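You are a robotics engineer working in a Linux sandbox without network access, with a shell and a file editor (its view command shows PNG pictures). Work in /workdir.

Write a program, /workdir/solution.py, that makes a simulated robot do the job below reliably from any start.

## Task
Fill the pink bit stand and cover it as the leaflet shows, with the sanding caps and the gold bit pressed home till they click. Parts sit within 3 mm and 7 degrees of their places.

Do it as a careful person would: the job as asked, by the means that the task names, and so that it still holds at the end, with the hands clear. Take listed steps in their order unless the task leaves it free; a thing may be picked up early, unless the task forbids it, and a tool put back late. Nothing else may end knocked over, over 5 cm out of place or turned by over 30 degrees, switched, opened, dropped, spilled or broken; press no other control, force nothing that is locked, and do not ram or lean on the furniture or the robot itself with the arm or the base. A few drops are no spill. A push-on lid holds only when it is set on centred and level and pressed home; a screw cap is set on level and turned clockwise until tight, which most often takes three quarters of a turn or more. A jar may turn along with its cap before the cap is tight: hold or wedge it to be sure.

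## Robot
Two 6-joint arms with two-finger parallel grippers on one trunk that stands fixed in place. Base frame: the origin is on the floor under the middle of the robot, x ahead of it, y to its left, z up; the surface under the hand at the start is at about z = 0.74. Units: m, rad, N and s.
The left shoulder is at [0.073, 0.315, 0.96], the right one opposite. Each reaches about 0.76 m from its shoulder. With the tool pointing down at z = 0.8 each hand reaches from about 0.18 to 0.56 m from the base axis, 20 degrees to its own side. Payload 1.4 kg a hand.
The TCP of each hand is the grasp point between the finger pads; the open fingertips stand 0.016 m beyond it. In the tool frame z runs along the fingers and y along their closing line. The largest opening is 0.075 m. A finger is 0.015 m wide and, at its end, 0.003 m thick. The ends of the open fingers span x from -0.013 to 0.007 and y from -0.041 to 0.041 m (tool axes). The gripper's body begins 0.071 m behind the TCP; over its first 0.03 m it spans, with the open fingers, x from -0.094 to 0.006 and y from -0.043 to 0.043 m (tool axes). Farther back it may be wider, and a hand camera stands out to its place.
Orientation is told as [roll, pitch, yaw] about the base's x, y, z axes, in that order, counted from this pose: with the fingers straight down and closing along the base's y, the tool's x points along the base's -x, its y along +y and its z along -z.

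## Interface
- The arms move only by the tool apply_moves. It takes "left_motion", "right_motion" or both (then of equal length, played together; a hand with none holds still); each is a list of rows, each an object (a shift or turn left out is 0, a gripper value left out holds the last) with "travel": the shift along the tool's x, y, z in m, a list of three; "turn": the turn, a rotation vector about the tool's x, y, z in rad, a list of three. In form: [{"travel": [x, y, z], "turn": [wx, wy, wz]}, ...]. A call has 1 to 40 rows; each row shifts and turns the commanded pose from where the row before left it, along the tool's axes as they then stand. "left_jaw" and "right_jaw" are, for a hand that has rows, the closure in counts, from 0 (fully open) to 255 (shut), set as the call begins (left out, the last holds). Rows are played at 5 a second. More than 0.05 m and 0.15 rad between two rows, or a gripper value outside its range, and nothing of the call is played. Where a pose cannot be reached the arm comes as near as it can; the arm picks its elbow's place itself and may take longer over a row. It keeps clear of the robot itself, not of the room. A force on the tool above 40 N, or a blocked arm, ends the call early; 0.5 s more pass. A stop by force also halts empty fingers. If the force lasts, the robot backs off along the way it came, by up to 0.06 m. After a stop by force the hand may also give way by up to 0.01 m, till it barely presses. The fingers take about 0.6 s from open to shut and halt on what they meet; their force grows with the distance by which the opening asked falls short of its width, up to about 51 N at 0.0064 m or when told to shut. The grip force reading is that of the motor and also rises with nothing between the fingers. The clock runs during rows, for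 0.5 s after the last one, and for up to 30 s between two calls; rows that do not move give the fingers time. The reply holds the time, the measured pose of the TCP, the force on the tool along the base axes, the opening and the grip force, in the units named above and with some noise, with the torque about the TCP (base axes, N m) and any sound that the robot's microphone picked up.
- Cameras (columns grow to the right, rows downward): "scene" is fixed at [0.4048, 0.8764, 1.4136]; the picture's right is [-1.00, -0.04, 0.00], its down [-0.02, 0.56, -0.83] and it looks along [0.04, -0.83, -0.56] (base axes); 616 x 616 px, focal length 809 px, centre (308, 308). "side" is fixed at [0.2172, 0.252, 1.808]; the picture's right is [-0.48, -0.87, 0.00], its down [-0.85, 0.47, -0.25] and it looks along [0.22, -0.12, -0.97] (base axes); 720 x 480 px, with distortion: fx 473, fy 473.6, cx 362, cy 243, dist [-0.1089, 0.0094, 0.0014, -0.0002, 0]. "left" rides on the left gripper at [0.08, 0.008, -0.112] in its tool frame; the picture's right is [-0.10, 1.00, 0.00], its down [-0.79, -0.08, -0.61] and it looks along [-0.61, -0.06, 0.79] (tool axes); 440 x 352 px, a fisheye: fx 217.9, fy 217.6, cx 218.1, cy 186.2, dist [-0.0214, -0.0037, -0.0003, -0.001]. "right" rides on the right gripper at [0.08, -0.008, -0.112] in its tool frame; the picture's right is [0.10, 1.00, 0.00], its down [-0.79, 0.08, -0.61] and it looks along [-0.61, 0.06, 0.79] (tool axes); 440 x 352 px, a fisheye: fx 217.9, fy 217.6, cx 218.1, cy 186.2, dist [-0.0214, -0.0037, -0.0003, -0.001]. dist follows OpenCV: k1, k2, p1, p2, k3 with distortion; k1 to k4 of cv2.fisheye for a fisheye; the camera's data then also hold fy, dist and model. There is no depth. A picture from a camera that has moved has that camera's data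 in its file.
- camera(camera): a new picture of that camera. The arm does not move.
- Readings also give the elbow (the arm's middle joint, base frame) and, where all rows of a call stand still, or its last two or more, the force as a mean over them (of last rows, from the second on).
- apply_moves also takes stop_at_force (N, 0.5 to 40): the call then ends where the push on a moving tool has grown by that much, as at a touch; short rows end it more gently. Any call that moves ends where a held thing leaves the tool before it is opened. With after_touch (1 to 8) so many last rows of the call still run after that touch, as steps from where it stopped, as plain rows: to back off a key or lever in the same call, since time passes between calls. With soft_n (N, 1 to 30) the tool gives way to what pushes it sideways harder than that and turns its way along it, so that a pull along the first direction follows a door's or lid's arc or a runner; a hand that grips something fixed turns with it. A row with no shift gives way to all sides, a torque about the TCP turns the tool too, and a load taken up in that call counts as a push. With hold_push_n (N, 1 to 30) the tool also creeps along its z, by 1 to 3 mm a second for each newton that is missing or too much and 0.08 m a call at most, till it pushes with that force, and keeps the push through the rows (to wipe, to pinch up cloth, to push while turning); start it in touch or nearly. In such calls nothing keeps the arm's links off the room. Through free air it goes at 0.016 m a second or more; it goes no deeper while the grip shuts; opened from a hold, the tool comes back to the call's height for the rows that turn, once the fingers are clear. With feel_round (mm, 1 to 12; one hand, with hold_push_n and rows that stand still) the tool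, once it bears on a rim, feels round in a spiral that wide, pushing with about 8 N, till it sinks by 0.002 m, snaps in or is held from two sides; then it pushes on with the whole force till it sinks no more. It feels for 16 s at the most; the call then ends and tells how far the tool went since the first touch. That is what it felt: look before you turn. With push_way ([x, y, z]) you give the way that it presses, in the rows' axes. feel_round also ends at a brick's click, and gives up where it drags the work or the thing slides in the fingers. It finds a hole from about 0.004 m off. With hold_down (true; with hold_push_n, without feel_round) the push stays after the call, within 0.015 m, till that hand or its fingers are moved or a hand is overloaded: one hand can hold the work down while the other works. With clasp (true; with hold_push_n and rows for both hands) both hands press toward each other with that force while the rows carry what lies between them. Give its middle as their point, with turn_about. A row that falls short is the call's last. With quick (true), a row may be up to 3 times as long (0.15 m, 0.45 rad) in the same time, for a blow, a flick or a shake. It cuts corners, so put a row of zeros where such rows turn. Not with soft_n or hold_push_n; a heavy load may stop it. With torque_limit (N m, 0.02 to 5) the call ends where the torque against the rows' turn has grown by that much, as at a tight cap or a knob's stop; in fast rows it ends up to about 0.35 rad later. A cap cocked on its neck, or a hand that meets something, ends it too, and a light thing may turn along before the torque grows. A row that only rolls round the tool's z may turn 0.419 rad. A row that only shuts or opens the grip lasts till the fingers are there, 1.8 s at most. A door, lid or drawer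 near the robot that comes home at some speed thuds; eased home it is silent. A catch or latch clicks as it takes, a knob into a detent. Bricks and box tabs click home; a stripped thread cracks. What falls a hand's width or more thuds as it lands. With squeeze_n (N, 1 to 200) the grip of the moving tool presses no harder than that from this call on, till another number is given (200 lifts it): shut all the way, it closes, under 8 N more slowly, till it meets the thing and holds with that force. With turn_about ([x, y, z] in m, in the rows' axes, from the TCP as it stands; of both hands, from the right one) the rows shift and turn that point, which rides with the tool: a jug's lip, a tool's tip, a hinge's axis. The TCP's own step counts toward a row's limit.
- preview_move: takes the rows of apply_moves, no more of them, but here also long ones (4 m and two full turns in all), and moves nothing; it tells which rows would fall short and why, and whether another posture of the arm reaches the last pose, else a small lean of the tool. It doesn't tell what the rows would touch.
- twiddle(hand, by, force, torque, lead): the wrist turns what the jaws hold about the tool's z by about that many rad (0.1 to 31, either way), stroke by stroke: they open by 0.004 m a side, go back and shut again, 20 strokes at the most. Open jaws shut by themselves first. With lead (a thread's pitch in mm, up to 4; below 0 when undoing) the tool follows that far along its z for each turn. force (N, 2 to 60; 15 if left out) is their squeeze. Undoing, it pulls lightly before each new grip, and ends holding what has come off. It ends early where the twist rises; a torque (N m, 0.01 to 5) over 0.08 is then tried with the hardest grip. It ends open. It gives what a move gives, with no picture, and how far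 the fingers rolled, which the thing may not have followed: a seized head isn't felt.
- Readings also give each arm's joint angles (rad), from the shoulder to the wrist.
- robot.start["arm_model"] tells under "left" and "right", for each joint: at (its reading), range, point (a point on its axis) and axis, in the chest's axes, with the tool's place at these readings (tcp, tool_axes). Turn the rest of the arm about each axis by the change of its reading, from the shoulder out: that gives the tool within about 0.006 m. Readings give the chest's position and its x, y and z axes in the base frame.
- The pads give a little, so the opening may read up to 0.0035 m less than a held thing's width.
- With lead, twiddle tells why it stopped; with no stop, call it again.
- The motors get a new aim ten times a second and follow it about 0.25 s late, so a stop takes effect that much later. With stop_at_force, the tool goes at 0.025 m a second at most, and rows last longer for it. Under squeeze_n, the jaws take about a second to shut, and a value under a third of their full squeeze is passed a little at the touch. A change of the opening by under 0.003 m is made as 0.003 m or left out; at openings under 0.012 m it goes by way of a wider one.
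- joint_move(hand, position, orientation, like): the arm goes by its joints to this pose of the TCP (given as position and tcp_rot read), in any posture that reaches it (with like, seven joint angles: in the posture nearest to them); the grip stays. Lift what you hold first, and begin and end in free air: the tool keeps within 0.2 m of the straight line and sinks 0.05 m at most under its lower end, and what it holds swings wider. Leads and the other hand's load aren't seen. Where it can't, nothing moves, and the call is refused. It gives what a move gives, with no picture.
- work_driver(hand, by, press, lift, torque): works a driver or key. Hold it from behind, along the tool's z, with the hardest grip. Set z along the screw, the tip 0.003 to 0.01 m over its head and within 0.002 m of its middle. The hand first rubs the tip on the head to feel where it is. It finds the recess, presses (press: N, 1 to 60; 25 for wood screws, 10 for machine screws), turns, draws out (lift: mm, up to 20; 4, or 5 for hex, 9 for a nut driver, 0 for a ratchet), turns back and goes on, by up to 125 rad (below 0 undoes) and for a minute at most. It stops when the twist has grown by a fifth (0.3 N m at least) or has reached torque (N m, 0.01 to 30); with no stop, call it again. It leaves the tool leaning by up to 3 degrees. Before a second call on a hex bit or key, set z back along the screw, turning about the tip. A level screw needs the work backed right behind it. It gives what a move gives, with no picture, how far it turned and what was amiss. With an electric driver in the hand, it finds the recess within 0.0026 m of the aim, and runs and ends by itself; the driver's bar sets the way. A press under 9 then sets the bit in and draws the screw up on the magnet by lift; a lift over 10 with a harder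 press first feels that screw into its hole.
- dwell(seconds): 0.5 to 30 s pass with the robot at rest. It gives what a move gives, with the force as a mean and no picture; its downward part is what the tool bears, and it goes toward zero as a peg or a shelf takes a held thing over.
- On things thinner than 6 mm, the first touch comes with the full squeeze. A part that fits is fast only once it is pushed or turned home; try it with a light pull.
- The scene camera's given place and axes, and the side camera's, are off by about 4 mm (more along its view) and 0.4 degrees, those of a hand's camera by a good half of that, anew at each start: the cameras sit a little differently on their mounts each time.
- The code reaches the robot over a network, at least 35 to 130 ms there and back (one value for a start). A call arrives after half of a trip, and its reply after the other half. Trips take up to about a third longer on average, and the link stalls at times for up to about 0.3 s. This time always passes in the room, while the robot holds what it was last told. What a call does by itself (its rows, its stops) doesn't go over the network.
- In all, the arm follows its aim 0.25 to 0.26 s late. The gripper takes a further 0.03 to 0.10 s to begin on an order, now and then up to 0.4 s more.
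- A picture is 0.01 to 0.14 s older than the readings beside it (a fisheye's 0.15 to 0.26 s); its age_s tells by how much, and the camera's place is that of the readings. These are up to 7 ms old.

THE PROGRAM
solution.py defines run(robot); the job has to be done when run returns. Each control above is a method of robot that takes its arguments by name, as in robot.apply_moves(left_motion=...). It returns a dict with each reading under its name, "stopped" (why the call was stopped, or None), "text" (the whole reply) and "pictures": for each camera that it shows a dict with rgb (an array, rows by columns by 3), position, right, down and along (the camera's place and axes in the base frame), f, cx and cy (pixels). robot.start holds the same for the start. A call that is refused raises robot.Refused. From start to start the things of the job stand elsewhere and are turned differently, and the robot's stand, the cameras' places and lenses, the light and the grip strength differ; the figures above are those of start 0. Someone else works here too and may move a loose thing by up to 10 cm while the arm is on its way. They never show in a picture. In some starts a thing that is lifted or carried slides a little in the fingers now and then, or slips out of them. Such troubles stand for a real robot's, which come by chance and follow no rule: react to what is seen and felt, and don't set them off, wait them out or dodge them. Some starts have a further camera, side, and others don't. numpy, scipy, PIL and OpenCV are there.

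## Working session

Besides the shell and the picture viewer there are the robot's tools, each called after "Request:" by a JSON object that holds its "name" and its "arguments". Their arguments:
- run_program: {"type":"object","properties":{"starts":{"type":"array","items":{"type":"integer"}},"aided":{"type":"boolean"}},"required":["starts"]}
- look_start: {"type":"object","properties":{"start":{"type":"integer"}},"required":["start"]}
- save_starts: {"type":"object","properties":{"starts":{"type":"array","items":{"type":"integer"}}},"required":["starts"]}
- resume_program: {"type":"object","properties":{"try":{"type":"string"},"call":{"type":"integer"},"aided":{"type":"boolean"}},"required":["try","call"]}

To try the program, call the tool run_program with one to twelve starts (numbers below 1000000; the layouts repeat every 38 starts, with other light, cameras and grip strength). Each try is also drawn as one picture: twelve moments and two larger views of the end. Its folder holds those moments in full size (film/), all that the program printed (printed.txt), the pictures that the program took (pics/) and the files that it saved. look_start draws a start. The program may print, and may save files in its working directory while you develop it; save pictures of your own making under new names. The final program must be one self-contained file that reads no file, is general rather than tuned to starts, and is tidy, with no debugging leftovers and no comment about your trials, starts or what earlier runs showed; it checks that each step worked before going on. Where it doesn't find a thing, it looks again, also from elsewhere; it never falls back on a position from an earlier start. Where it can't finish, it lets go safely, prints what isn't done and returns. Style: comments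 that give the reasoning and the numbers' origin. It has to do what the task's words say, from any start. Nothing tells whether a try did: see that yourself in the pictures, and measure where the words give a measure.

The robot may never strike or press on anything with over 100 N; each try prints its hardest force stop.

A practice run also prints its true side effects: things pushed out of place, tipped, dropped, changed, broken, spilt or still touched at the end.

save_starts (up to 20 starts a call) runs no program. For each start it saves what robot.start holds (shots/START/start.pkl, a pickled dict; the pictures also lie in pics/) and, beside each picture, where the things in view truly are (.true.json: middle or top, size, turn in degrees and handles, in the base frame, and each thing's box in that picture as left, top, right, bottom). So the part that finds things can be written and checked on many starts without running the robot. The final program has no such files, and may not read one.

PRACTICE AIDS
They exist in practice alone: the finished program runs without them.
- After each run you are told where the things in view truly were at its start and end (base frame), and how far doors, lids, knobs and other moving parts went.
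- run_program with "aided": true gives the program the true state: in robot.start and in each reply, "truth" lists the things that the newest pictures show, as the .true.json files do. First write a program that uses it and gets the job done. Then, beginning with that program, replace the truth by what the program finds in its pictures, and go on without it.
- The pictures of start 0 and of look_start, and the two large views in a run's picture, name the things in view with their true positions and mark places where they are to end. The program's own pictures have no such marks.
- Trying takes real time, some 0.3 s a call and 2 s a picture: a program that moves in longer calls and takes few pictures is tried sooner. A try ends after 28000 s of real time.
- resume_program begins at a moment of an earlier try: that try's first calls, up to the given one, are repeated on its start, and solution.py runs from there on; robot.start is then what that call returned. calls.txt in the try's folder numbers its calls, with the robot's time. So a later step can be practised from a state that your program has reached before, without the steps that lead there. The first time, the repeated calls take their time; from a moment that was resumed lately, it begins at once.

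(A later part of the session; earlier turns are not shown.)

```bash
cd /workdir; cat src/b_arm.py src/d_track.py src/e_room.py
```

```text
from a_base import *


# ---------------------------------------------------------------- the arms
# Lengths and ranges are those of robot.start["arm_model"]. Both arms are built alike: a turn about
# the upright, three pitch joints, a yaw joint and a roll, whose axis passes 44 mm beside the TCP.

SHOULDER = {"left": np.array([0.06, 0.3, 0.96]), "right": np.array([0.06, -0.3, 0.96])}
UPPER_ARM, FOREARM, FOREARM_RISE, WRIST, HAND, HAND_OFFSET = 0.264, 0.245, 0.06, 0.074, 0.1663, 0.044
JOINT_AXES = (2, 1, 1, 1, 2, 0)
ELBOW_KINK = np.arctan2(FOREARM_RISE, FOREARM)
LOW_LIMIT = np.array([-2.0, -1.536, ELBOW_KINK + 0.2 - np.pi / 2, -1.536, -1.536, -2.06])
HIGH_LIMIT = np.array([2.0, 1.75, 1.48, 1.536, 1.536, 2.06])       # any lower, the upper arm would meet the plinth


def spin(axis, angles):
    """Frames turned about one of their own axes, for an array of angles."""
    M = np.zeros(np.shape(angles) + (4, 4))
    a, b = (axis + 1) % 3, (axis + 2) % 3
    M[..., axis, axis] = M[..., 3, 3] = 1
    M[..., a, a] = M[..., b, b] = np.cos(angles)
    M[..., b, a] = np.sin(angles)
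    M[..., a, b] = -M[..., b, a]
    return M


def twist_slopes(M, point):
    """Shift of a point and turn (world axes) for each of the six small motions of frame M."""
    R = M[:3, :3]
    return np.block([[R, cross(R.T, point - M[:3, 3]).T], [np.zeros((3, 3)), R]])


class Arm:
    """Kinematics of one arm, as its motors read it and as it truly is. The difference is a small
    motion ahead of each joint, one at the TCP and one at the camera's mount."""

    def __init__(self, hand):
        self.shoulder = SHOULDER[hand]
        steps = (self.shoulder, (0.02, 0, 0), (0, 0, UPPER_ARM), (FOREARM, 0, FOREARM_RISE), (WRIST, 0, 0), (0, 0, 0))
        self.links = [frame(None, p) for p in steps] + [frame(rot(EY * np.pi / 2), (HAND, 0, -HAND_OFFSET))]
        self.mount = np.eye(4)             # the camera in the tool's frame, as it is given
        self.set_errors(np.zeros(48))

    def set_errors(self, x):
        small = [nudge(v) for v in x.reshape(8, 6)]
        self.true_links = [link @ e for link, e in zip(self.links, small)]
        self.true_mount = self.mount @ small[7]

    def chain(self, q, links):
        """The frames ahead of the six joints, then the tool's. q may hold many postures."""
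        frames = [links[0]]
        for i, axis in enumerate(JOINT_AXES):
            frames.append(frames[-1] @ spin(axis, q[..., i]) @ links[i + 1])
        return frames

    def read_pose(self, q):
        return self.chain(q, self.links)[-1]

    def pose(self, q):
        return self.chain(q, self.true_links)[-1]

    def read_angles(self, M):
        """The posture (elbow up) in which the motors read the pose M."""
        x, z = M[..., :3, 0], M[..., :3, 2]
        w = M[..., :3, 3] - HAND * z - HAND_OFFSET * x - self.shoulder
        base = np.arctan2(w[..., 1], w[..., 0])
        R = spin(2, -base)[..., :3, :3] @ M[..., :3, :3]
        pitch = np.arctan2(-R[..., 2, 2], R[..., 0, 2])
        yaw = np.arcsin(np.clip(R[..., 1, 2], -1, 1))
        R = (spin(2, -yaw) @ spin(1, -pitch))[..., :3, :3] @ R
        roll = np.arctan2(R[..., 1, 0], -R[..., 2, 0])
        out = np.hypot(w[..., 0], w[..., 1]) - 0.02 - WRIST * np.cos(pitch)
        up = w[..., 2] + WRIST * np.sin(pitch)
        fore = np.hypot(FOREARM, FOREARM_RISE)
        bend = np.arccos(np.clip((out * out + up * up - UPPER_ARM ** 2 - fore ** 2) / (2 * UPPER_ARM * fore), -1, 1))
        lean = np.arctan2(out, up) - np.arctan2(fore * np.sin(bend), UPPER_ARM + fore * np.cos(bend))
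        elbow = bend + ELBOW_KINK - np.pi / 2
        return np.stack([base, lean, elbow, pitch - lean - elbow, yaw, roll], -1)

    def angles(self, M, passes=4):
        """The posture in which the tool truly has the pose M; each pass gains a digit."""
        q = self.read_angles(M)
        for _ in range(passes):
            q = self.read_angles(self.read_pose(q) @ np.linalg.inv(self.pose(q)) @ M)
        return q


def leeway(q):
    """Least distance of a posture from the joints' limits; negative if it is out of reach."""
    return np.minimum(q - LOW_LIMIT, HIGH_LIMIT - q).min(-1)


def limited(q, present):
    """Postures held within the limits. A joint that has sagged beyond its own is not jerked back. What
    the elbow cannot stretch is shared by its neighbours, so that the hand falls short and does not dip."""
    low, high = np.minimum(LOW_LIMIT + 0.01, present), np.maximum(HIGH_LIMIT - 0.01, present)
    return np.clip(q + np.maximum(low[2] - q[..., 2:3], 0) * (0, -0.5, 1, -0.5, 0, 0), low, high)


def reading_pose(reply, hand):
    roll, pitch, yaw = reply[hand + "_tcp_rot"]
    return frame(rot(UP * yaw) @ rot(EY * pitch) @ rot(EX * roll) @ DOWN_POSE, reply[hand + "_position"])


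# ---------------------------------------------------------------- the shape of a hand
# From the robot's data and from pictures that one hand took of the other. A finger is a wedge:
# straight on the camera's side, flaring on the other, and thicker toward its root.

TIP, FINGER_EDGE, WIDE_OPEN = 0.016, 0.0065, 0.075
FINGER_Z = np.array([-0.071, -0.052, -0.046, -0.033, -0.012, 0.004, TIP])
FINGER_FLARE = np.array([-0.094, -0.094, -0.072, -0.050, -0.030, -0.016, -0.003])
FINGER_THICK = np.array([0.030, 0.027, 0.023, 0.0165, 0.0075, 0.0046, 0.0025])
HAND_BOXES = [Box((-0.094, -0.050, -0.100), (0.007, 0.050, -0.062)),      # body
              Box((-0.076, -0.032, -0.200), (-0.012, 0.032, -0.100)),     # motor and roll joint
              Box((-0.012, -0.010, -0.130), (0.070, 0.010, -0.112)),      # camera's boom
              Box((0.070, -0.020, -0.137), (0.102, 0.020, -0.103))]       # camera
# A rougher cover of the same, to keep the two arms apart: x, y, z and radius.
HAND_BALLS = np.array([(-3, 0, 0, 20), (-15, 0, -28, 35), (-15, 25, -70, 42), (-15, -25, -70, 42), (-70, 25, -72, 42),
                       (-70, -25, -72, 42), (-44, 0, -125, 48), (-44, 0, -170, 50), (30, 0, -121, 25),
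                       (86, 0, -120, 31)]) * MM


def within_pad(p):
    """How far points (tool frame) lie inside the fingers' side view; 0.7 is the cosine of the flare."""
    x, z = p[..., 0], p[..., 2]
    return np.minimum(np.minimum(FINGER_EDGE - x, TIP - z), 0.7 * (x - np.interp(z, FINGER_Z, FINGER_FLARE)))


def finger_distance(p, opening):
    """Signed distance of points (tool frame) from the nearer finger."""
    y, z = np.abs(p[..., 1]) - opening / 2, p[..., 2]
    a = np.maximum(-within_pad(p), FINGER_Z[0] - z)
    b = np.maximum(-y, 0.95 * (y - np.interp(z, FINGER_Z, FINGER_THICK)))
    return np.hypot(np.maximum(a, 0), np.maximum(b, 0)) + np.minimum(np.maximum(a, b), 0)


def hand_distance(p, opening):
    d = finger_distance(p, opening)
    behind = p[..., 2] < -0.02
    d[behind] = np.min([d[behind]] + [box.distance(p[behind]) for box in HAND_BOXES], 0)
    return d


def shut_hand():
    """Points on the edges of a shut hand, dense at the fingertips, and how each moves as it opens."""
    rows = []
    for z in (TIP, 0.012, 0.007, 0.001, -0.005, -0.012, -0.022, -0.033, -0.046, -0.052):
        flare, thick = np.interp(z, FINGER_Z, FINGER_FLARE), np.interp(z, FINGER_Z, FINGER_THICK)
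        rows += [(x, side * y, z, side / 2) for x in np.linspace(flare, FINGER_EDGE, 3)
                 for y in (0, thick) for side in (-1, 1)]
    for box in HAND_BOXES:
        xs, ys, zs = np.linspace(box.low, box.high, 3).T
        rows += [(x, y, z, 0) for x in xs for y in ys for z in zs]
    rows = np.array(rows)
    return rows[:, :3], rows[:, 3:] * EY


SHUT_HAND, HAND_SPREAD = shut_hand()


def hand_points(opening):
    return SHUT_HAND + np.asarray(opening)[..., None, None] * HAND_SPREAD
from c_marks import *


# ---------------------------------------------------------------- calibration on the job
# The motors' readings miss the fingertips by more than a hole is wide, and differently in each
# posture. So every picture of a hand is matched to the stand, the tray and the hand's own fingers,
# and one Kalman filter learns from that where the landmarks are and how each arm is truly built.

SLACK = 1.2e-3                     # rad of play in each joint ...
SLACK_TRAVEL = 0.15                # ... which is new after the joint has turned this far
LANDMARKS = {"tray": (tray_edges, tray_guesses), "stand": (stand_edges, stand_guesses),
             "plate": (plate_edges, plate_guesses), "cover": (cover_edges, cover_guesses)}
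ON_TABLE = np.array([0, 0, 0.3 * MM, 2e-3, 2e-3, 0])      # a landmark lies flat, but for this
PROPPED = np.array([0, 0, 3 * MM, 0.06, 0.03, 0])         # the cover need not
IN_HAND = np.array([3 * MM, 3 * MM, 3 * MM, 0.03, 0.03, 0.03])      # how well a hand knows what it holds
SHOVED = np.array([0.01, 0.01, 0, 0, 0, 0.08])            # how well a footprint gives its place
TOUCHED = SHOVED / 30                                     # how far a landmark may go when it is touched


class Match:
    """A body fitted to its edges in a view whose pose is given in the body's frame, within a spread."""

    def __init__(self, view, edges, spread):
        uv, normal = edges.in_picture(view)
        seen = view.shows(uv)
        J = pixel_slopes(view, edges.point[seen], normal[seen])
        doubt = np.sqrt(np.percentile(np.sum(J @ spread * J, 1), 90))          # in pixels
        first = np.zeros(6)
        if doubt > 1.5:
            shift, _ = best_shift(view, edges, int(min(3.5 * doubt, 40)))
            first = np.linalg.solve(np.linalg.inv(spread) + J.T @ J / 4, J.T @ normal[seen] @ shift / 4)
        motion, self.spread, agreeing = register(view, edges, spread, first, np.clip(2 * doubt, 4, 9))
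        self.seen = inverse(view.pose) @ motion                               # its frame in the camera's
        # 22 is the 0.1 % point of chi-square with six degrees of freedom. In a wide search a mere
        # corner of a body fits in many places.
        self.likely = twist(motion) @ np.linalg.solve(spread, twist(motion)) < 22 and (doubt < 6 or seen.mean() > 0.55)
        # Long edges agree however far a body has slid along them, so its x and y are counted apart.
        telling = (1 - edges.tangent[:, :2] ** 2) * view.shows(view.project(carry(motion, edges.point)))[:, None]
        self.support = np.min(agreeing @ telling)
        self.share = np.min((agreeing @ telling + 1) / (telling.sum(0) + 3))


class Tracker:
    ARM = {"left": 0, "right": 54}        # 48 errors of the build, then the 6 joints' play
    BODY = {name: 108 + 6 * k for k, name in enumerate(LANDMARKS)}

    def __init__(self):
        self.arms = {hand: Arm(hand) for hand in HANDS}
        self.anchor = {}                  # for each landmark found, the frame its motion counts from
        # The sizes are those that the robot's description gives: millimetres and some degrees.
        build = np.tile([3 * MM] * 3 + [0.015] * 3, (8, 1))
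        build[0] = 0.02
        build[range(6), 3 + np.array(JOINT_AXES)] = 0.05
        build[7] = [2.2 * MM] * 3 + [4e-3] * 3
        self.build = build.ravel()
        arm = np.r_[self.build, [SLACK] * 6]
        self.P = np.diag(np.r_[arm, arm, np.zeros(6 * len(LANDMARKS))] ** 2)
        self.x = np.zeros(len(self.P))

    def body(self, name):
        i = self.BODY[name]
        return self.anchor[name] @ nudge(self.x[i:i + 6])

    def camera(self, hand, q):
        return self.arms[hand].pose(q) @ self.arms[hand].true_mount

    def apply(self, step):
        self.x += step
        for hand, i in self.ARM.items():
            errors = self.x[i:i + 48].reshape(8, 6).copy()
            errors[range(6), 3 + np.array(JOINT_AXES)] += self.x[i + 48:i + 54]
            self.arms[hand].set_errors(errors)

    def joints_turned(self, hand, turns):
        at = self.ARM[hand] + 48 + np.arange(6)
        kept = np.exp(-np.abs(turns) / SLACK_TRAVEL)
        self.P[at] *= kept[:, None]
        self.P[:, at] *= kept
        self.P[at, at] += (1 - kept ** 2) * SLACK ** 2
        self.x[at] *= kept
        self.apply(0)

    def loosen(self, name, spread):
        at = self.BODY[name] + np.arange(6)
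        self.P[at, at] += np.square(spread)

    def slopes(self, hand, q, name):
        """A landmark's frame (for None: the hand's own), and how it seems to move for the hand's
        camera with each unknown."""
        arm, i = self.arms[hand], self.ARM[hand]
        frames = arm.chain(q, arm.true_links)
        frames.append(frames[-1] @ arm.true_mount)
        M = self.body(name) if name else frames[6]
        G = np.zeros((6, len(self.x)))
        into = -np.kron(np.eye(2), M[:3, :3].T)
        for k in range(8) if name else [7]:
            G[:, i + 6 * k:i + 6 * k + 6] = into @ twist_slopes(frames[k], M[:3, 3])
        G[:, i + 48:i + 54] = G[:, i + 6 * np.arange(6) + 3 + np.array(JOINT_AXES)]
        if name:
            G[:, self.BODY[name]:self.BODY[name] + 6] = np.eye(6)
        return M, G

    def prominence(self, view, name):
        """How large a known landmark shows in a picture."""
        if name not in self.anchor:
            return 0
        local = view.seen_from(self.body(name))
        points = LANDMARKS[name][0](local.eye).point
        return np.mean(local.shows(local.project(points)) * local.scale(points))

    def match(self, view, hand, q, name):
        """Fit a landmark or the fingers; None if too little of it is in the picture."""
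        M, G = self.slopes(hand, q, name)
        view.pose = self.camera(hand, q)
        local = view.seen_from(M)
        edges = LANDMARKS[name][0](local.eye) if name else finger_edges()
        if local.shows(local.project(edges.point)).sum() >= 25:
            return Match(local, edges, G @ self.P @ G.T)

    def learn(self, hand, q, name, match):
        """Move all unknowns so that the body lies before the camera as it was fitted."""
        for _ in range(2):
            M, G = self.slopes(hand, q, name)
            S = G @ self.P @ G.T
            gain = np.linalg.solve(S, G @ self.P).T
            self.apply(gain @ twist(inverse(M) @ self.camera(hand, q) @ match.seen))
        self.P -= gain @ (S - match.spread) @ gain.T
        self.P = (self.P + self.P.T) / 2

    def place(self, name, M, spread=None):
        """Start a landmark afresh at a guessed place."""
        at = self.BODY[name] + np.arange(6)
        self.anchor[name] = M
        self.x[at], self.P[at], self.P[:, at] = 0, 0, 0
        self.loosen(name, SHOVED + (PROPPED if name == "cover" else ON_TABLE) if spread is None else spread)

    def explanations(self, view, hand, q, name):
        """Copies of the filter, in growing order of what they suppose has happened."""
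        if name in self.anchor:
            yield [copy.deepcopy(self)]
            trial = copy.deepcopy(self)                  # the arm is off more than usual, or a nudge
            at = self.ARM[hand] + 48 + np.arange(6)
            trial.P[at, at] += (5 * SLACK) ** 2
            at = self.ARM[hand] + np.arange(48)
            trial.P[at, at] += (0.1 * self.build) ** 2
            trial.loosen(name, SHOVED / 4)
            yield [trial]
        view.pose = self.camera(hand, q)                 # not found yet, or carried off
        guesses = LANDMARKS[name][1](view)
        trials = [copy.deepcopy(self) for _ in guesses]
        for trial, M in zip(trials, guesses):
            trial.place(name, M)
        yield trials

    def follow(self, view, hand, q, name):
        """Learn from one landmark in one picture. Returns whether it showed."""
        before = 0
        for trials in self.explanations(view, hand, q, name):
            fits = [(match, trial) for trial in trials if (match := trial.match(view, hand, q, name))]
            if not fits:
                break
            match, trial = max(fits, key=lambda fit: fit[0].support)
            afresh = not np.array_equal(trial.anchor[name], self.anchor.get(name))
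            # In the right place some 0.5 to 0.85 of the edges agree, and in a wrong one under 0.4.
            enough = match.share > max(0.5, before + 0.2) and match.support > 14 if afresh else match.share > 0.42
            before = max(before, match.share * match.likely)
            if match.likely and enough:
                first = not self.anchor
                self.anchor, self.x, self.P = trial.anchor, trial.x, trial.P
                self.learn(hand, q, name, match)
                if first:
                    self.tie_world(name)
                return True
        return False

    def tie_world(self, name):
        """Let the world's frame be the first landmark's, so that what has been found stays put while
        the arms are still being learnt."""
        at = self.BODY[name] + np.array([0, 1, 5])
        self.P -= self.P[:, at] @ np.linalg.solve(self.P[np.ix_(at, at)] + 1e-10 * np.eye(3), self.P[at])

    def see_fingers(self, view, hand, q):
        match = self.match(view, hand, q, None)
        if match and match.share > 0.55:
            self.learn(hand, q, None, match)
from d_track import *


# ---------------------------------------------------------------- keeping clear

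def tool_axes(azimuth, tilt, roll=0.0):
    """Tool orientations: pointing down, then swung by tilt toward the azimuth with the camera's side
    low (a negative tilt leans back, with the fingers' flare low), then rolled out of that plane."""
    azimuth, tilt, roll = np.broadcast_arrays(azimuth, tilt, roll)
    return spin(2, azimuth) @ spin(0, roll) @ spin(1, -tilt) @ frame(DOWN_POSE)


def placed(turns, points, origin=(0, 0, 0)):
    """Poses with these orientations whose point origin (tool frame) lies at the points."""
    M = np.array(turns)
    M[..., :3, 3] = points - M[..., :3, :3] @ np.asarray(origin, float)
    return M


def inverse_all(poses):
    M = np.zeros_like(poses)
    M[..., :3, :3], M[..., 3, 3] = np.swapaxes(poses[..., :3, :3], -1, -2), 1
    M[..., :3, 3] = -(poses[..., None, :3, 3] @ poses[..., :3, :3])[..., 0, :]
    return M


def carry_all(poses, points):
    return points @ np.swapaxes(poses[..., :3, :3], -1, -2) + poses[..., None, :3, 3]


def moved_balls(M, balls):
    return np.c_[carry(M, balls[:, :3]), balls[:, 3]]


def bearing(hand, point):
    """Azimuth of a point from a hand's shoulder."""
    d = point - SHOULDER[hand]
    return np.arctan2(d[1], d[0])


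def box_balls(box, step=6 * MM):
    """Points along a box's upper edges, which a flat side of the hand may meet between its own points."""
    (x0, y0, _), (x1, y1, z) = box.low, box.high
    p = [(x, y, z) for x in np.arange(x0, x1, step) for y in (y0, y1)]
    p += [(x, y, z) for y in np.arange(y0, y1, step) for x in (x0, x1)]
    return np.c_[carry(box.M, p), np.zeros(len(p))]


class Room:
    """Obstacles above the table: boxes, and balls as rows of x, y, z and radius."""

    def __init__(self, boxes=(), balls=()):
        self.boxes = list(boxes)
        self.balls = np.concatenate([np.zeros((0, 4)), *balls])

    def near(self, point, reach):
        return Room([box for box in self.boxes if box.distance(point) < reach],
                    [self.balls[norm(self.balls[:, :3] - point) < reach]])

    def distance(self, points):
        d = np.full(points.shape[:-1], 1.0)
        for box in self.boxes:
            d = np.minimum(d, box.distance(points))
        if len(self.balls):
            d = np.minimum(d, (norm(points[..., None, :] - self.balls[:, :3]) - self.balls[:, 3]).min(-1))
        return d

    def clearance(self, poses, opening, enough=0.03):
        """Least distance of a hand in each pose from the obstacles, counted up to enough."""
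        least, opening = np.full(len(poses), enough), np.broadcast_to(opening, len(poses))
        if self.boxes:
            points = carry_all(poses, hand_points(opening))
            tops = [box.corners()[:, 2].max() + enough for box in self.boxes]
            pose, k = np.nonzero(points[..., 2] < max(tops))
            points = points[pose, k]
            for box, top in zip(self.boxes, tops):
                low = points[:, 2] < top
                np.minimum.at(least, pose[low], box.distance(points[low]))
        # Most balls are plainly beyond the fingertips or beside the fingers.
        p = self.balls[:, :3] @ poses[:, :3, :3] - poses[:, None, :3, 3] @ poses[:, :3, :3]
        reach, back = enough + self.balls[:, 3], TIP - p[..., 2]
        pose, k = np.nonzero((back > -reach) & (np.abs(p[..., 1]) < opening[:, None] / 2 + 0.6 * back + 2 * reach))
        np.minimum.at(least, pose, hand_distance(p[pose, k], opening[pose]) - self.balls[k, 3])
        return least


def height_of_hand(poses, opening):
    """Height of a hand's lowest point over the table."""
    up = poses[:, 2, :3]
    return (up @ SHUT_HAND.T + (up * np.reshape(opening, (-1, 1))) @ HAND_SPREAD.T).min(1) + poses[:, 2, 3] - TABLE


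def arm_balls(arm, q):
    """Balls that enclose an arm from its elbow to the fingertips, for many postures."""
    frames = arm.chain(q, arm.true_links)
    elbow, wrist, yaw = (frames[i][..., :3, 3] for i in (2, 3, 4))
    links = np.stack([elbow + t * (wrist - elbow) for t in (0, 0.25, 0.5, 0.75, 1)] + [yaw], -2)
    centres = np.concatenate([links, carry_all(frames[-1], HAND_BALLS[:, :3])], -2)
    radii = np.r_[[0.055] * 6, HAND_BALLS[:, 3]]
    return np.concatenate([centres, np.broadcast_to(radii[:, None], centres.shape[:-1] + (1,))], -1)


def ball_gap(a, b):
    return (norm(a[..., :, None, :3] - b[..., None, :, :3]) - a[..., :, None, 3] - b[..., None, :, 3]).min((-1, -2))
```

```bash
cd /workdir; awk 'length>120 {print FILENAME": "FNR": "length": "$0}' src/*.py | grep -v '#DEV'
```

```text
src/c_marks.py: 108: 122:     found += [Edges(p, along, out, unit([0, 1, 1])) for facing, p, along, out in sides(STAND_FACE, eye, 8 * MM) if facing]
src/g_parts.py: 272: 131:             wall = (at - near * 0.5 * part.radius * cosine * along)[..., None] + 0.5j * part.radius * along[..., None] * [-1, 0, 1]
src/g_parts.py: 288: 121:         line = (np.tanh(np.minimum(*sides) / 0.2) - np.r_[0, 0, [0.35] * 6][:, None]) * np.r_[-1, -1, [1.3] * 6][:, None]
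src/h_plan.py: 78: 121:     by_sides = 0.2 * np.exp(-length / 3) + np.maximum(fouled, 0) / (4 * MM) + 0.03 * (radius < 2 * MM) + 0.22 * skew ** 2
src/h_plan.py: 228: 121:     later = np.minimum(later, 1) + 0.3 * np.exp(-np.minimum(fixed.distance(beads), loose.distance(beads)).min(1) / 0.025)
src/j_scene.py: 240: 124:         others = [view for name in ("stand", "plate", "cover") for view in self.find_landmark(name, "right", jaw=WIDE_OPEN)]
src/j_scene.py: 337: 124:         fit = max((Fit(part, patches, centre + UP * h, UP, 0.3 * within, 0.06) for h in (0, 5 * MM)), key=lambda f: f.score)
src/k_job.py: 221: 122:         if rig.empty(hand) or not (np.abs(width - sizes + 0.2 * MM).min() < 2 * MM or part.is_bit and width < plan.width):
src/k_job.py: 437: 126:             errors = (scene.seat_error(part, seat, scene.scan(part.centre, count, CLOSE, scene.marks, hand, 45 * DEG), within)
src/k_job.py: 504: 123:         if "cover" not in scene.look(plan.hand, list(LANDMARKS)).marks or gap(cover, self.tracker.body("cover"))[0] > 0.01:
src/k_job.py: 594: 121:                 attempt(self.sink, hand, np.zeros(3), level, np.arange(1, max((level - TABLE - TIP) / 0.004, 2)) * 0.004)
```

```bash
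cd /workdir; cat src/g_parts.py
```

```text
from f_rig import *


# ---------------------------------------------------------------- colours
# Medians from balanced pictures. The first six are what the parts are seen against.

PALETTE = {"wood": (161, 131, 99), "shaded wood": (84, 65, 46), "tray": (72, 77, 80), "shaded tray": (38, 40, 40),
           "stand": (118, 85, 90), "shaded stand": (112, 68, 76), "orange": (171, 82, 29), "blue": (34, 61, 121),
           "green": (44, 103, 53), "yellow": (165, 136, 40), "pink": (158, 89, 109), "white": (171, 160, 154),
           "purple": (63, 40, 78), "red": (124, 38, 36), "cap": (97, 62, 47), "mandrel": (34, 31, 33),
           "gold": (89, 63, 24)}
COLOURS = list(PALETTE)
BACKGROUNDS = 6


def hue_and_light(rgb):
    """Two log ratios, which shading leaves alone, and the log brightness. The 8 tames dark noise."""
    r, g, b = np.moveaxis(np.log(np.asarray(rgb, np.float32) + 8), -1, 0)
    return r - g + 1j * (b - g), np.log(np.mean(rgb, -1, dtype=np.float32) + 8)


def colour_chances(rgb, behind):
    """For each pixel the chance of each colour of the palette; the rest is for none of them. The
    tray's and the stand's colours count only where behind says that these may show, and shade is
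    far likelier on a wall."""
    hue, light = (a[..., None] for a in hue_and_light(rgb))
    centre, level = hue_and_light(list(PALETTE.values()))
    off = (hue - centre) * np.conj(centre) / np.abs(centre)
    # Noise is some 2 grey levels; gloss and blur mostly make a colour paler, not different.
    sideways = 0.025 + 2 * np.exp(-light) + 0.05 * np.abs(centre)
    paler = sideways + 0.12 * np.abs(centre)
    misfit = (off.real / paler) ** 2 + (off.imag / sideways) ** 2 + ((light - level) / 0.42) ** 2
    likely = (1 + misfit / 8) ** -6 / (sideways * paler)
    for colour in ("tray", "stand"):
        likely[..., COLOURS.index(colour)] *= behind[colour]
        likely[..., COLOURS.index("shaded " + colour)] *= behind[colour] * (1 + 5 * behind["wall"])
    return likely / (likely.sum(-1, keepdims=True) + 0.5)


# ---------------------------------------------------------------- the small parts

SHANK, SHANK_RADIUS = 25 * MM, 1.2 * MM
OUTLINE_POINTS, OUTLINE_STEPS = 24, 46


def outlines(profile):
    """A head's silhouette at each angle between its axis and the sight line, as complex numbers (real
    part toward the top): evenly spaced points and their outward normals."""
    table = []
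    for slant in np.linspace(0, np.pi / 2, OUTLINE_STEPS):
        ring = circle(32)[:, :2] * (np.cos(slant), 1)
        points = np.concatenate([ring * r + (z * np.sin(slant), 0) for z, r in profile])
        hull = cv2.convexHull(points.astype(np.float32))[:, 0] @ np.array([1, 1j])
        hull = np.r_[hull, hull[:1]]
        way = np.r_[0, np.cumsum(np.abs(np.diff(hull)))]
        at = np.arange(OUTLINE_POINTS) * way[-1] / OUTLINE_POINTS
        before, here, after = (np.interp((at + d) % way[-1], way, hull) for d in (-0.7 * MM, 0, 0.7 * MM))
        table.append((here, -1j * (after - before) / np.abs(after - before)))
    return np.array(table, np.complex64)


class Part:
    """A bit, a cap or the handpiece. Its place is that of its head's middle, and its axis runs from foot
    to top. The profile has rows of height over the foot and radius; below it a bit has its shank."""

    def __init__(self, name, profile, waist=None):
        self.name, self.colour = name, name.split()[-1]
        self.profile = np.array(profile) * MM
        self.is_cap, self.is_bit = self.colour == "cap", bool(self.profile[0, 0])
        self.length, self.radius = self.profile.max(0)
        self.middle = (self.profile[0, 0] + self.length) / 2
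        self.waist = waist or self.profile[:2, 0].mean() + 3 * MM * self.is_cap      # where it is best held
        self.flip = frame(rot(EY * np.pi), UP * 2 * self.middle)                     # the head end for end
        self.outlines = outlines(self.profile - (self.middle, 0))
        # Balls along the axis that fill it: offsets from the middle, and radii.
        z = np.linspace(self.profile[0, 0] + 0.6 * self.radius, self.length - 0.7 * self.radius,
                        4 if self.length < 0.06 else 12)
        shank = [(s, SHANK_RADIUS) for s in np.arange(SHANK_RADIUS, SHANK, 4 * MM) if self.is_bit]
        self.beads = np.r_[np.c_[z, np.interp(z, *self.profile.T)], np.reshape(shank, (-1, 2))] - (self.middle, 0)
        # Points on it with which it may rest on something, from the middle.
        rings = [np.c_[r * np.array([(1, 0), (0, 1), (-1, 0), (0, -1)]), [z] * 4] for z, r in self.profile]
        self.skin = np.concatenate(rings + [[(0, 0, z)] for z, _ in shank]) - UP * self.middle
        # Its radius at every millimetre of its height, for the pads. A mandrel has a steel collar.
        self.heights = np.arange(0.5 * MM, self.length, MM)
        self.radii = np.interp(self.heights, *self.profile.T, left=SHANK_RADIUS)
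        self.collar = (self.radius + 1.2 * MM) * (self.colour == "mandrel")
        if self.collar:
            self.radii[(self.heights > SHANK) & (self.heights < self.profile[0, 0])] = self.collar
        self.centre = self.axis = None                 # None while it is held or lost
        self.last = None                               # where to begin looking for it then
        self.gauged = False                            # whether its top was told from its foot in a hand

    def point(self, height):
        return self.centre + (height - self.middle) * self.axis

    def frame(self):
        """A frame at its foot, with z along it and y level."""
        level = unit(cross(UP, self.axis) + 1e-9 * EY)
        return frame(np.stack([cross(level, self.axis), level, self.axis], 1), self.point(0))

    def put(self, M):
        self.centre, self.axis = carry(M, UP * self.middle), M[:3, 2]

    def lose(self, near):
        self.last, self.centre, self.axis = near, None, None

    def take_fit(self, centre, axis, boxes):
        """From afar the ends of a cap look much alike, so what a close look told of them is kept. A small
        error in height is taken out: a part stands or lies on the table, a box or a hole's floor."""
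        if self.is_cap and self.gauged and self.axis is not None and axis @ self.axis < -0.7:
            axis = -axis
        self.centre, self.axis = centre, UP if axis[2] > np.cos(14 * DEG) else axis
        skin = carry(self.frame(), self.skin + UP * self.middle)
        floor = np.full(len(skin), TABLE)
        for box in boxes:
            top = box.corners()[:, 2].max()
            over = box.distance(skin * (1, 1, 0) + UP * (top - 3 * MM)) < -1.5 * MM
            floor[over] = np.maximum(floor[over], top - HOLE_DEPTH * (skin[over, 2].min(initial=1) < top - 7 * MM))
        gap = (skin[:, 2] - floor).min()
        if abs(gap) < 2.5 * MM:
            self.centre = self.centre - gap * UP

    def balls(self, M=None):
        M = self.frame() if M is None else M
        return np.c_[carry(M, (self.beads[:, :1] + self.middle) * UP), self.beads[:, 1]]


def make_parts():
    """Profiles in mm, measured from close pictures. The order is the leaflet's."""
    drum = [(25, 6), (42, 6)]
    bullet = [(25, 6), (34, 6), (40, 4.7), (44, 2.9), (47, 0.8)]
    dome = [(25, 6), (37, 6), (40.3, 4.6), (42, 2)]
    profiles = {"orange": drum, "blue": bullet, "green": dome, "yellow": drum, "pink": bullet, "white": dome,
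                "small mandrel": [(27.5, 3.3), (36, 3.3), (39, 1.8)],
                "medium mandrel": [(27.5, 4.7), (39.5, 4.7), (43, 2.6)],
                "large mandrel": [(27.5, 6.2), (44, 6.2), (48, 3.5)],
                "small cap": [(0, 4.8), (13, 4.8), (14.6, 3.3)],
                "medium cap": [(0, 6.3), (16.7, 6.3), (19, 4.2)],
                "large cap": [(0, 7.8), (21, 7.8), (24, 5.3)],
                "purple": [(29, 6), (43, 6)],
                "red": [(24.5, 6.5), (34.5, 6.5), (38.7, 5.2), (41, 2.5)],
                "gold": [(25, 3.3), (38, 3.3), (40, 2)]}
    parts = {name: Part(name, profile) for name, profile in profiles.items()}
    return dict(parts, handpiece=Part("handpiece", [(0, 9.7), (76, 9.7), (92, 6), (93, 5), (106, 5)], 68 * MM))


def backdrop(boxes, eye, points):
    """For an image of points: how far along the sight lines the nearest box is met (1 = at the
    point), and where the tray, the stand and an upright wall of theirs may show."""
    depth = np.full(points.shape[:2], 9, np.float32)
    behind = {colour: np.zeros(depth.shape, np.uint8) for colour in ("tray", "stand")}
    wall = np.zeros(depth.shape, np.uint8)
    for box in boxes:
        entry = box.entry(eye, points)
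        nearer = entry < depth
        depth[nearer] = entry[nearer]
        wall[nearer] = box.local(eye + depth[nearer, None] * (points[nearer] - eye))[:, 2] < box.high[2] - 0.2 * MM
        if box.colour:
            behind[box.colour] |= cv2.dilate(np.uint8(entry < np.inf), np.ones((7, 7), np.uint8))
    behind["wall"] = cv2.dilate(wall, np.ones((3, 3), np.uint8))
    return depth, behind


def colour_peaks(views, boxes, colour, low, high, count):
    """The places between two corners at which the views agree on a small patch of a colour."""
    step = 2.5 * MM
    cells = np.stack(np.meshgrid(*(np.arange(a, b, step, np.float32) for a, b in zip(low, high)), indexing="ij"), -1)
    votes, weight = np.zeros((2,) + cells.shape[:3], np.float32)
    for view in views:
        if "colours" not in view.shared:
            pixels = view.eye + view.rays(np.stack(np.indices(view.free.shape)[::-1], -1))
            depth, behind = backdrop(boxes, view.eye, pixels)
            chances = colour_chances(cv2.GaussianBlur(view.rgb, (0, 0), 0.7), behind)
            seen = np.where(chances.max(-1) > 0.4, chances.argmax(-1), -1)
            view.shared["colours"] = np.dstack([seen, depth]).astype(np.float32)
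        if view.shared.get("region") != (*low, *high):
            uv, distance = view.project(cells), norm(cells - view.eye)
            seen, depth = np.moveaxis(view.read(uv, view.shared["colours"], cv2.INTER_NEAREST), -1, 0)
            w = (distance < depth) * view.shows(uv) * np.minimum(0.2 / distance, 1.2) ** 2
            view.shared.update(region=(*low, *high), cells=(seen.astype(np.int8), w.astype(np.float32)))
        seen, w = view.shared["cells"]
        weight += w
        votes += w * (seen == COLOURS.index(colour))
    share = votes / (weight + 0.5)
    # A head stands out from what is round it; a wall of the same colour does not.
    score = ndimage.gaussian_filter(share, 0.9) - ndimage.gaussian_filter(share, (4, 4, 0))
    top = np.argwhere((score == ndimage.maximum_filter(score, 7)) & (score > 0.1))
    top = top[np.argsort(-score[tuple(top.T)])][:count]
    return [(score[tuple(i)], cells[tuple(i)].astype(float)) for i in top]


class Patches:
    """What some views show round one point, each redrawn as by a plain camera that looks straight at
    it. Places in a patch are complex numbers."""
    HALF, PITCH = 64, 0.7 * MM

    def __init__(self, views, point, colour, boxes, balls, most=6):
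        steps = np.arange(-self.HALF, self.HALF + 1) * self.PITCH
        near = slice(self.HALF - 14, self.HALF + 15)
        self.boxes = [box for box in boxes if box.distance(point) < 0.08]
        self.balls = balls[norm(balls[:, :3] - point) < 0.05]
        found = []
        for view in views:
            if not view.shows(view.project(point + 8 * MM * np.r_[np.eye(3), -np.eye(3)])).any():
                continue
            sight, distance = unit(point - view.eye), norm(point - view.eye)
            axes = np.array([*across(sight), sight])
            plane = point + steps[None, :, None] * axes[0] + steps[:, None, None] * axes[1]
            uv = view.project(plane)
            depth, behind = backdrop(self.boxes, view.eye, plane)
            depth *= distance * view.shows(uv)
            worth = np.mean(depth[near, near] > distance - 3 * MM) * min(0.17 / distance, 1.2) ** 2
            found.append((worth, view, axes, distance, uv, depth, behind))
        found = [f for f in sorted(found, key=lambda f: -f[0])[:most] if f[0] > 0.02]
        self.views = [f[1] for f in found]
        self.axes = np.reshape([f[2] for f in found], (-1, 3, 3))
        self.eyes = np.reshape([view.eye for view in self.views], (-1, 3))
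        distance = np.array([f[3] for f in found])
        self.focal, self.weight = distance / self.PITCH, np.minimum(0.17 / distance, 1.2) ** 2
        self.origin = self.HALF + 1j * (self.HALF + len(steps) * np.arange(len(found)))
        if found:
            rgb = np.concatenate([f[1].read(f[4], how=cv2.INTER_CUBIC) for f in found]).clip(0)
            depth = np.concatenate([f[5] for f in found]).astype(np.float32)
            behind = {name: np.concatenate([f[6][name] for f in found]) for name in behind}
            chances = colour_chances(cv2.GaussianBlur(rgb, (0, 0), 0.6), behind)
            # Another part's colour may lie in front of this one, so it tells less against it.
            own = chances[..., COLOURS.index(colour)]
            evidence = 1.3 * own - 0.3 - 0.7 * chances[..., :BACKGROUNDS].sum(-1)
            self.head = np.dstack([cv2.GaussianBlur(evidence.astype(np.float32), (0, 0), 0.8), depth])
            self.shank, self.wall = np.dstack([np.log(rgb + 20), depth]), behind["wall"].astype(np.float32)

    def project(self, points):
        """Places and depths of points (..., 3) in all patches (..., patches)."""
        c = np.einsum("vij,...j->...vi", self.axes, points) - np.einsum("vij,vj->vi", self.axes, self.eyes)
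        return self.origin + self.focal * (c[..., 0] + 1j * c[..., 1]) / c[..., 2], c[..., 2]

    def read(self, image, places):
        uv = np.ascontiguousarray(places, np.complex64).view(np.float32).reshape(len(places), -1, 2)
        return cv2.remap(image, uv, None, cv2.INTER_LINEAR).reshape(places.shape + (-1,))

    def judge(self, part, centres, axes):
        """For each pose: the head's contrast summed over the views, the shank's (for a cap: its
        mouth's), and how much of the head's outline is in sight."""
        at, depth = self.project(centres)
        run = self.project(centres + MM * axes)[0] - at + 1e-9
        scale = self.focal / depth
        sine, along = np.minimum(np.abs(run) / (MM * scale), 1), scale * run / np.abs(run)
        table = part.outlines[np.round(np.arcsin(sine) / (np.pi / 2) * (OUTLINE_STEPS - 1)).astype(int)]
        rim, normal = (table[:, :, k] * along[..., None].astype(np.complex64) for k in (0, 1))
        offsets = np.array([-2.2, -0.8, 0.8, 2.2], np.float32) * np.float32(MM)
        got = self.read(self.head, (at[..., None] + rim)[..., None] + normal[..., None] * offsets)
        shows = got[..., 1:3, 1] > depth[..., None, None] - 0.6 * part.radius
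        shows = shows[..., 0] & shows[..., 1]
        cosine = np.sqrt(1 - sine * sine)
        near = np.where(np.sum(axes[:, None] * (centres[:, None] - self.eyes), -1) > 0, -1, 1)      # the eye's end
        contrast = got[..., 0] @ np.array([0.2, 0.3, -0.3, -0.2], np.float32)
        if part.collar:              # where it hides the head, its own rim counts, which may be of any shade
            hub = ((SHANK + MM - part.middle) * sine)[..., None]
            spoke = table[:, :, 0] - hub
            within = np.hypot(spoke.real / (cosine[..., None] + 0.1), spoke.imag) / part.collar + 1e-6
            got = self.read(self.shank, at[..., None, None] + along[..., None, None] *
                            (hub[..., None] + (spoke / within)[..., None] * (0.8, 1.2)))
            edge = np.tanh(np.abs(got[..., 0, :3] - got[..., 1, :3]) @ np.ones(3, np.float32) / 0.6)
            contrast = np.where((within < 1) & (near[..., None] < 0), 0.6 * edge, contrast)
        contrast = (contrast - 0.3) * shows
        head, visible = contrast.mean(2) @ self.weight, shows.mean(2) @ self.weight

        if part.is_cap:              # the open end has a dark hollow, and the closed one has none
            end = at + near * part.middle * sine * along
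            spots = 0.5 * part.radius * np.r_[0, np.exp(1j * np.arange(6) * np.pi / 3)]
            spots = end[..., None] + (spots.real * cosine[..., None] + 1j * spots.imag) * along[..., None]
            wall = (at - near * 0.5 * part.radius * cosine * along)[..., None] + 0.5j * part.radius * along[..., None] * [-1, 0, 1]
            got, body = self.read(self.shank, spots), self.read(self.shank, wall)[..., :3].mean((-1, -2))
            hollow = np.clip((body - np.sort(got[..., :3].mean(-1), -1)[..., 1] - 0.35) / 0.3, -1, 1)
            shows = (got[..., 0, 3] > depth - part.length) * (cosine > 0.4) * (sine > 0.3)
            return head, 0.12 * (-near * hollow * shows) @ self.weight, visible

        # A shank mirrors the room and has no colour of its own: it is a line unlike both its sides.
        # It ends at the foot, which tells it from the long lines that edges and shadows make.
        heights = np.r_[-8, -4, 2:23:4] * MM - part.middle
        place, deep = self.project(centres[:, None] + heights[:, None] * axes[:, None])
        got = self.read(self.shank, place[..., None] + 1j * along[:, None, :, None] * np.array([-2.4, 0, 2.4]) * MM)
        sides = [np.abs(got[..., 1, :3] - got[..., k, :3]) @ np.ones(3, np.float32) / 3 for k in (0, 2)]
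        shows = (got[..., 1, 3] > deep - MM) & (got[..., 0, 3] > 0) & (got[..., 2, 3] > 0)
        darker = got[..., 1, 1] < np.minimum(got[..., 0, 1], got[..., 2, 1])
        shows &= ~(darker & (self.read(self.wall, place)[..., 0] > 0.5))       # a low wall is a dark line, too
        shows &= np.abs(heights)[:, None] * sine[:, None] > -table[:, None, :, 0].real.min(-1) + 1.5 * MM
        line = (np.tanh(np.minimum(*sides) / 0.2) - np.r_[0, 0, [0.35] * 6][:, None]) * np.r_[-1, -1, [1.3] * 6][:, None]
        return head, ((line * shows).mean(1) * sine) @ self.weight, visible


def unrest(part, centres, axes, boxes, balls):
    """What speaks against poses of a part at rest: it is sunk into the table, a box or another part,
    it floats, or it is neither flat nor upright. An upright bit's shank may be in a hole."""
    level = unit(cross(axes, UP + 1e-6 * EX))
    points = centres[:, None] + part.skin @ np.stack([cross(axes, level), level, axes], 1)
    clear = np.min([points[..., 2] - TABLE] + [box.distance(points) for box in boxes], 0)
    shank = ~part.skin[:, :2].any(1)
    in_hole = (axes[:, 2] > 0.9) & np.any(shank & (clear < -2 * MM), 1)
    gap = np.where(in_hole[:, None] & shank, points[..., 2] - (TABLE + TRAY_TOP - HOLE_DEPTH), clear).min(1)
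    lean = np.arccos(np.clip(np.abs(axes[:, 2]), 0, 1))
    askew = np.minimum(np.minimum(lean, np.pi / 2 - lean) / (15 * DEG), 1)
    beads = centres[:, None] + part.beads[:, :1] * axes[:, None]
    overlap = part.beads[:, 1:] + balls[:, 3] - norm(beads[:, :, None] - balls[:, :3])
    return (np.maximum(-gap - MM, 0) / (20 * MM) + np.clip(overlap.max((1, 2), initial=0) / (25 * MM) - 0.03, 0, 0.2)
            + np.interp(gap / MM, (1, 6, 16, 40), (0, 0.08, 0.08, 0.3)) + 0.03 * askew
            + (axes[:, 2] < -0.8) * (0.02 if part.is_cap else 0.04) - 0.06 * in_hole)


class Fit:
    """The best pose of a part in some patches, found by breeding: the best poses of each round have
    children that differ from them by less and less."""

    def __init__(self, part, patches, centre, axis, shift, turn):
        self.centre, self.axis = centre, axis
        self.score, self.quality, self.line, self.visible, self.merit = -1, 0, 0, 0, 0
        if not patches.views:
            return
        wide, total = turn > 0.5, patches.weight.sum()
        centres, axes = np.array([centre]), np.array([axis])
        rounds = 11 if wide else 7
        for k, (ds, dt) in enumerate(zip(np.geomspace(shift, 0.12 * MM, rounds), np.geomspace(turn, 0.012, rounds))):
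            n = (900 if k == 0 else 360) if wide else 200
            parent = np.arange(n) % len(centres)
            size = RANDOM.uniform(0.3, 1.3, (n, 1))
            new = unit(axes[parent] + size * dt * RANDOM.normal(size=(n, 3)))
            if wide and k == 0:
                new[::2] = unit(new[::2] * (1, 1, 0.05))
            if wide and k < 7:                           # a head alone hardly tells its ends apart
                new[RANDOM.random(n) < 0.3] *= -1
            centres = np.r_[centres, centres[parent] + size * ds * RANDOM.normal(size=(n, 3))]
            axes = np.r_[axes, new]
            head, line, visible = patches.judge(part, centres, axes)
            score = (head + 0.6 * line) / total - unrest(part, centres, axes, patches.boxes, patches.balls)
            best = np.argsort(-score)[:max((40 if wide else 24) - 4 * k, 6)]
            centres, axes = centres[best], axes[best]
        i = best[0]
        self.centre, self.axis, self.score, self.visible = centres[0], axes[0], score[i], visible[i]
        self.quality, self.line = head[i] / (visible[i] + 0.1) + 0.3, line[i] / total
        self.merit = self.score * total / (0.7 * visible[i] + 0.3 * total + 0.05) + 0.3
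```

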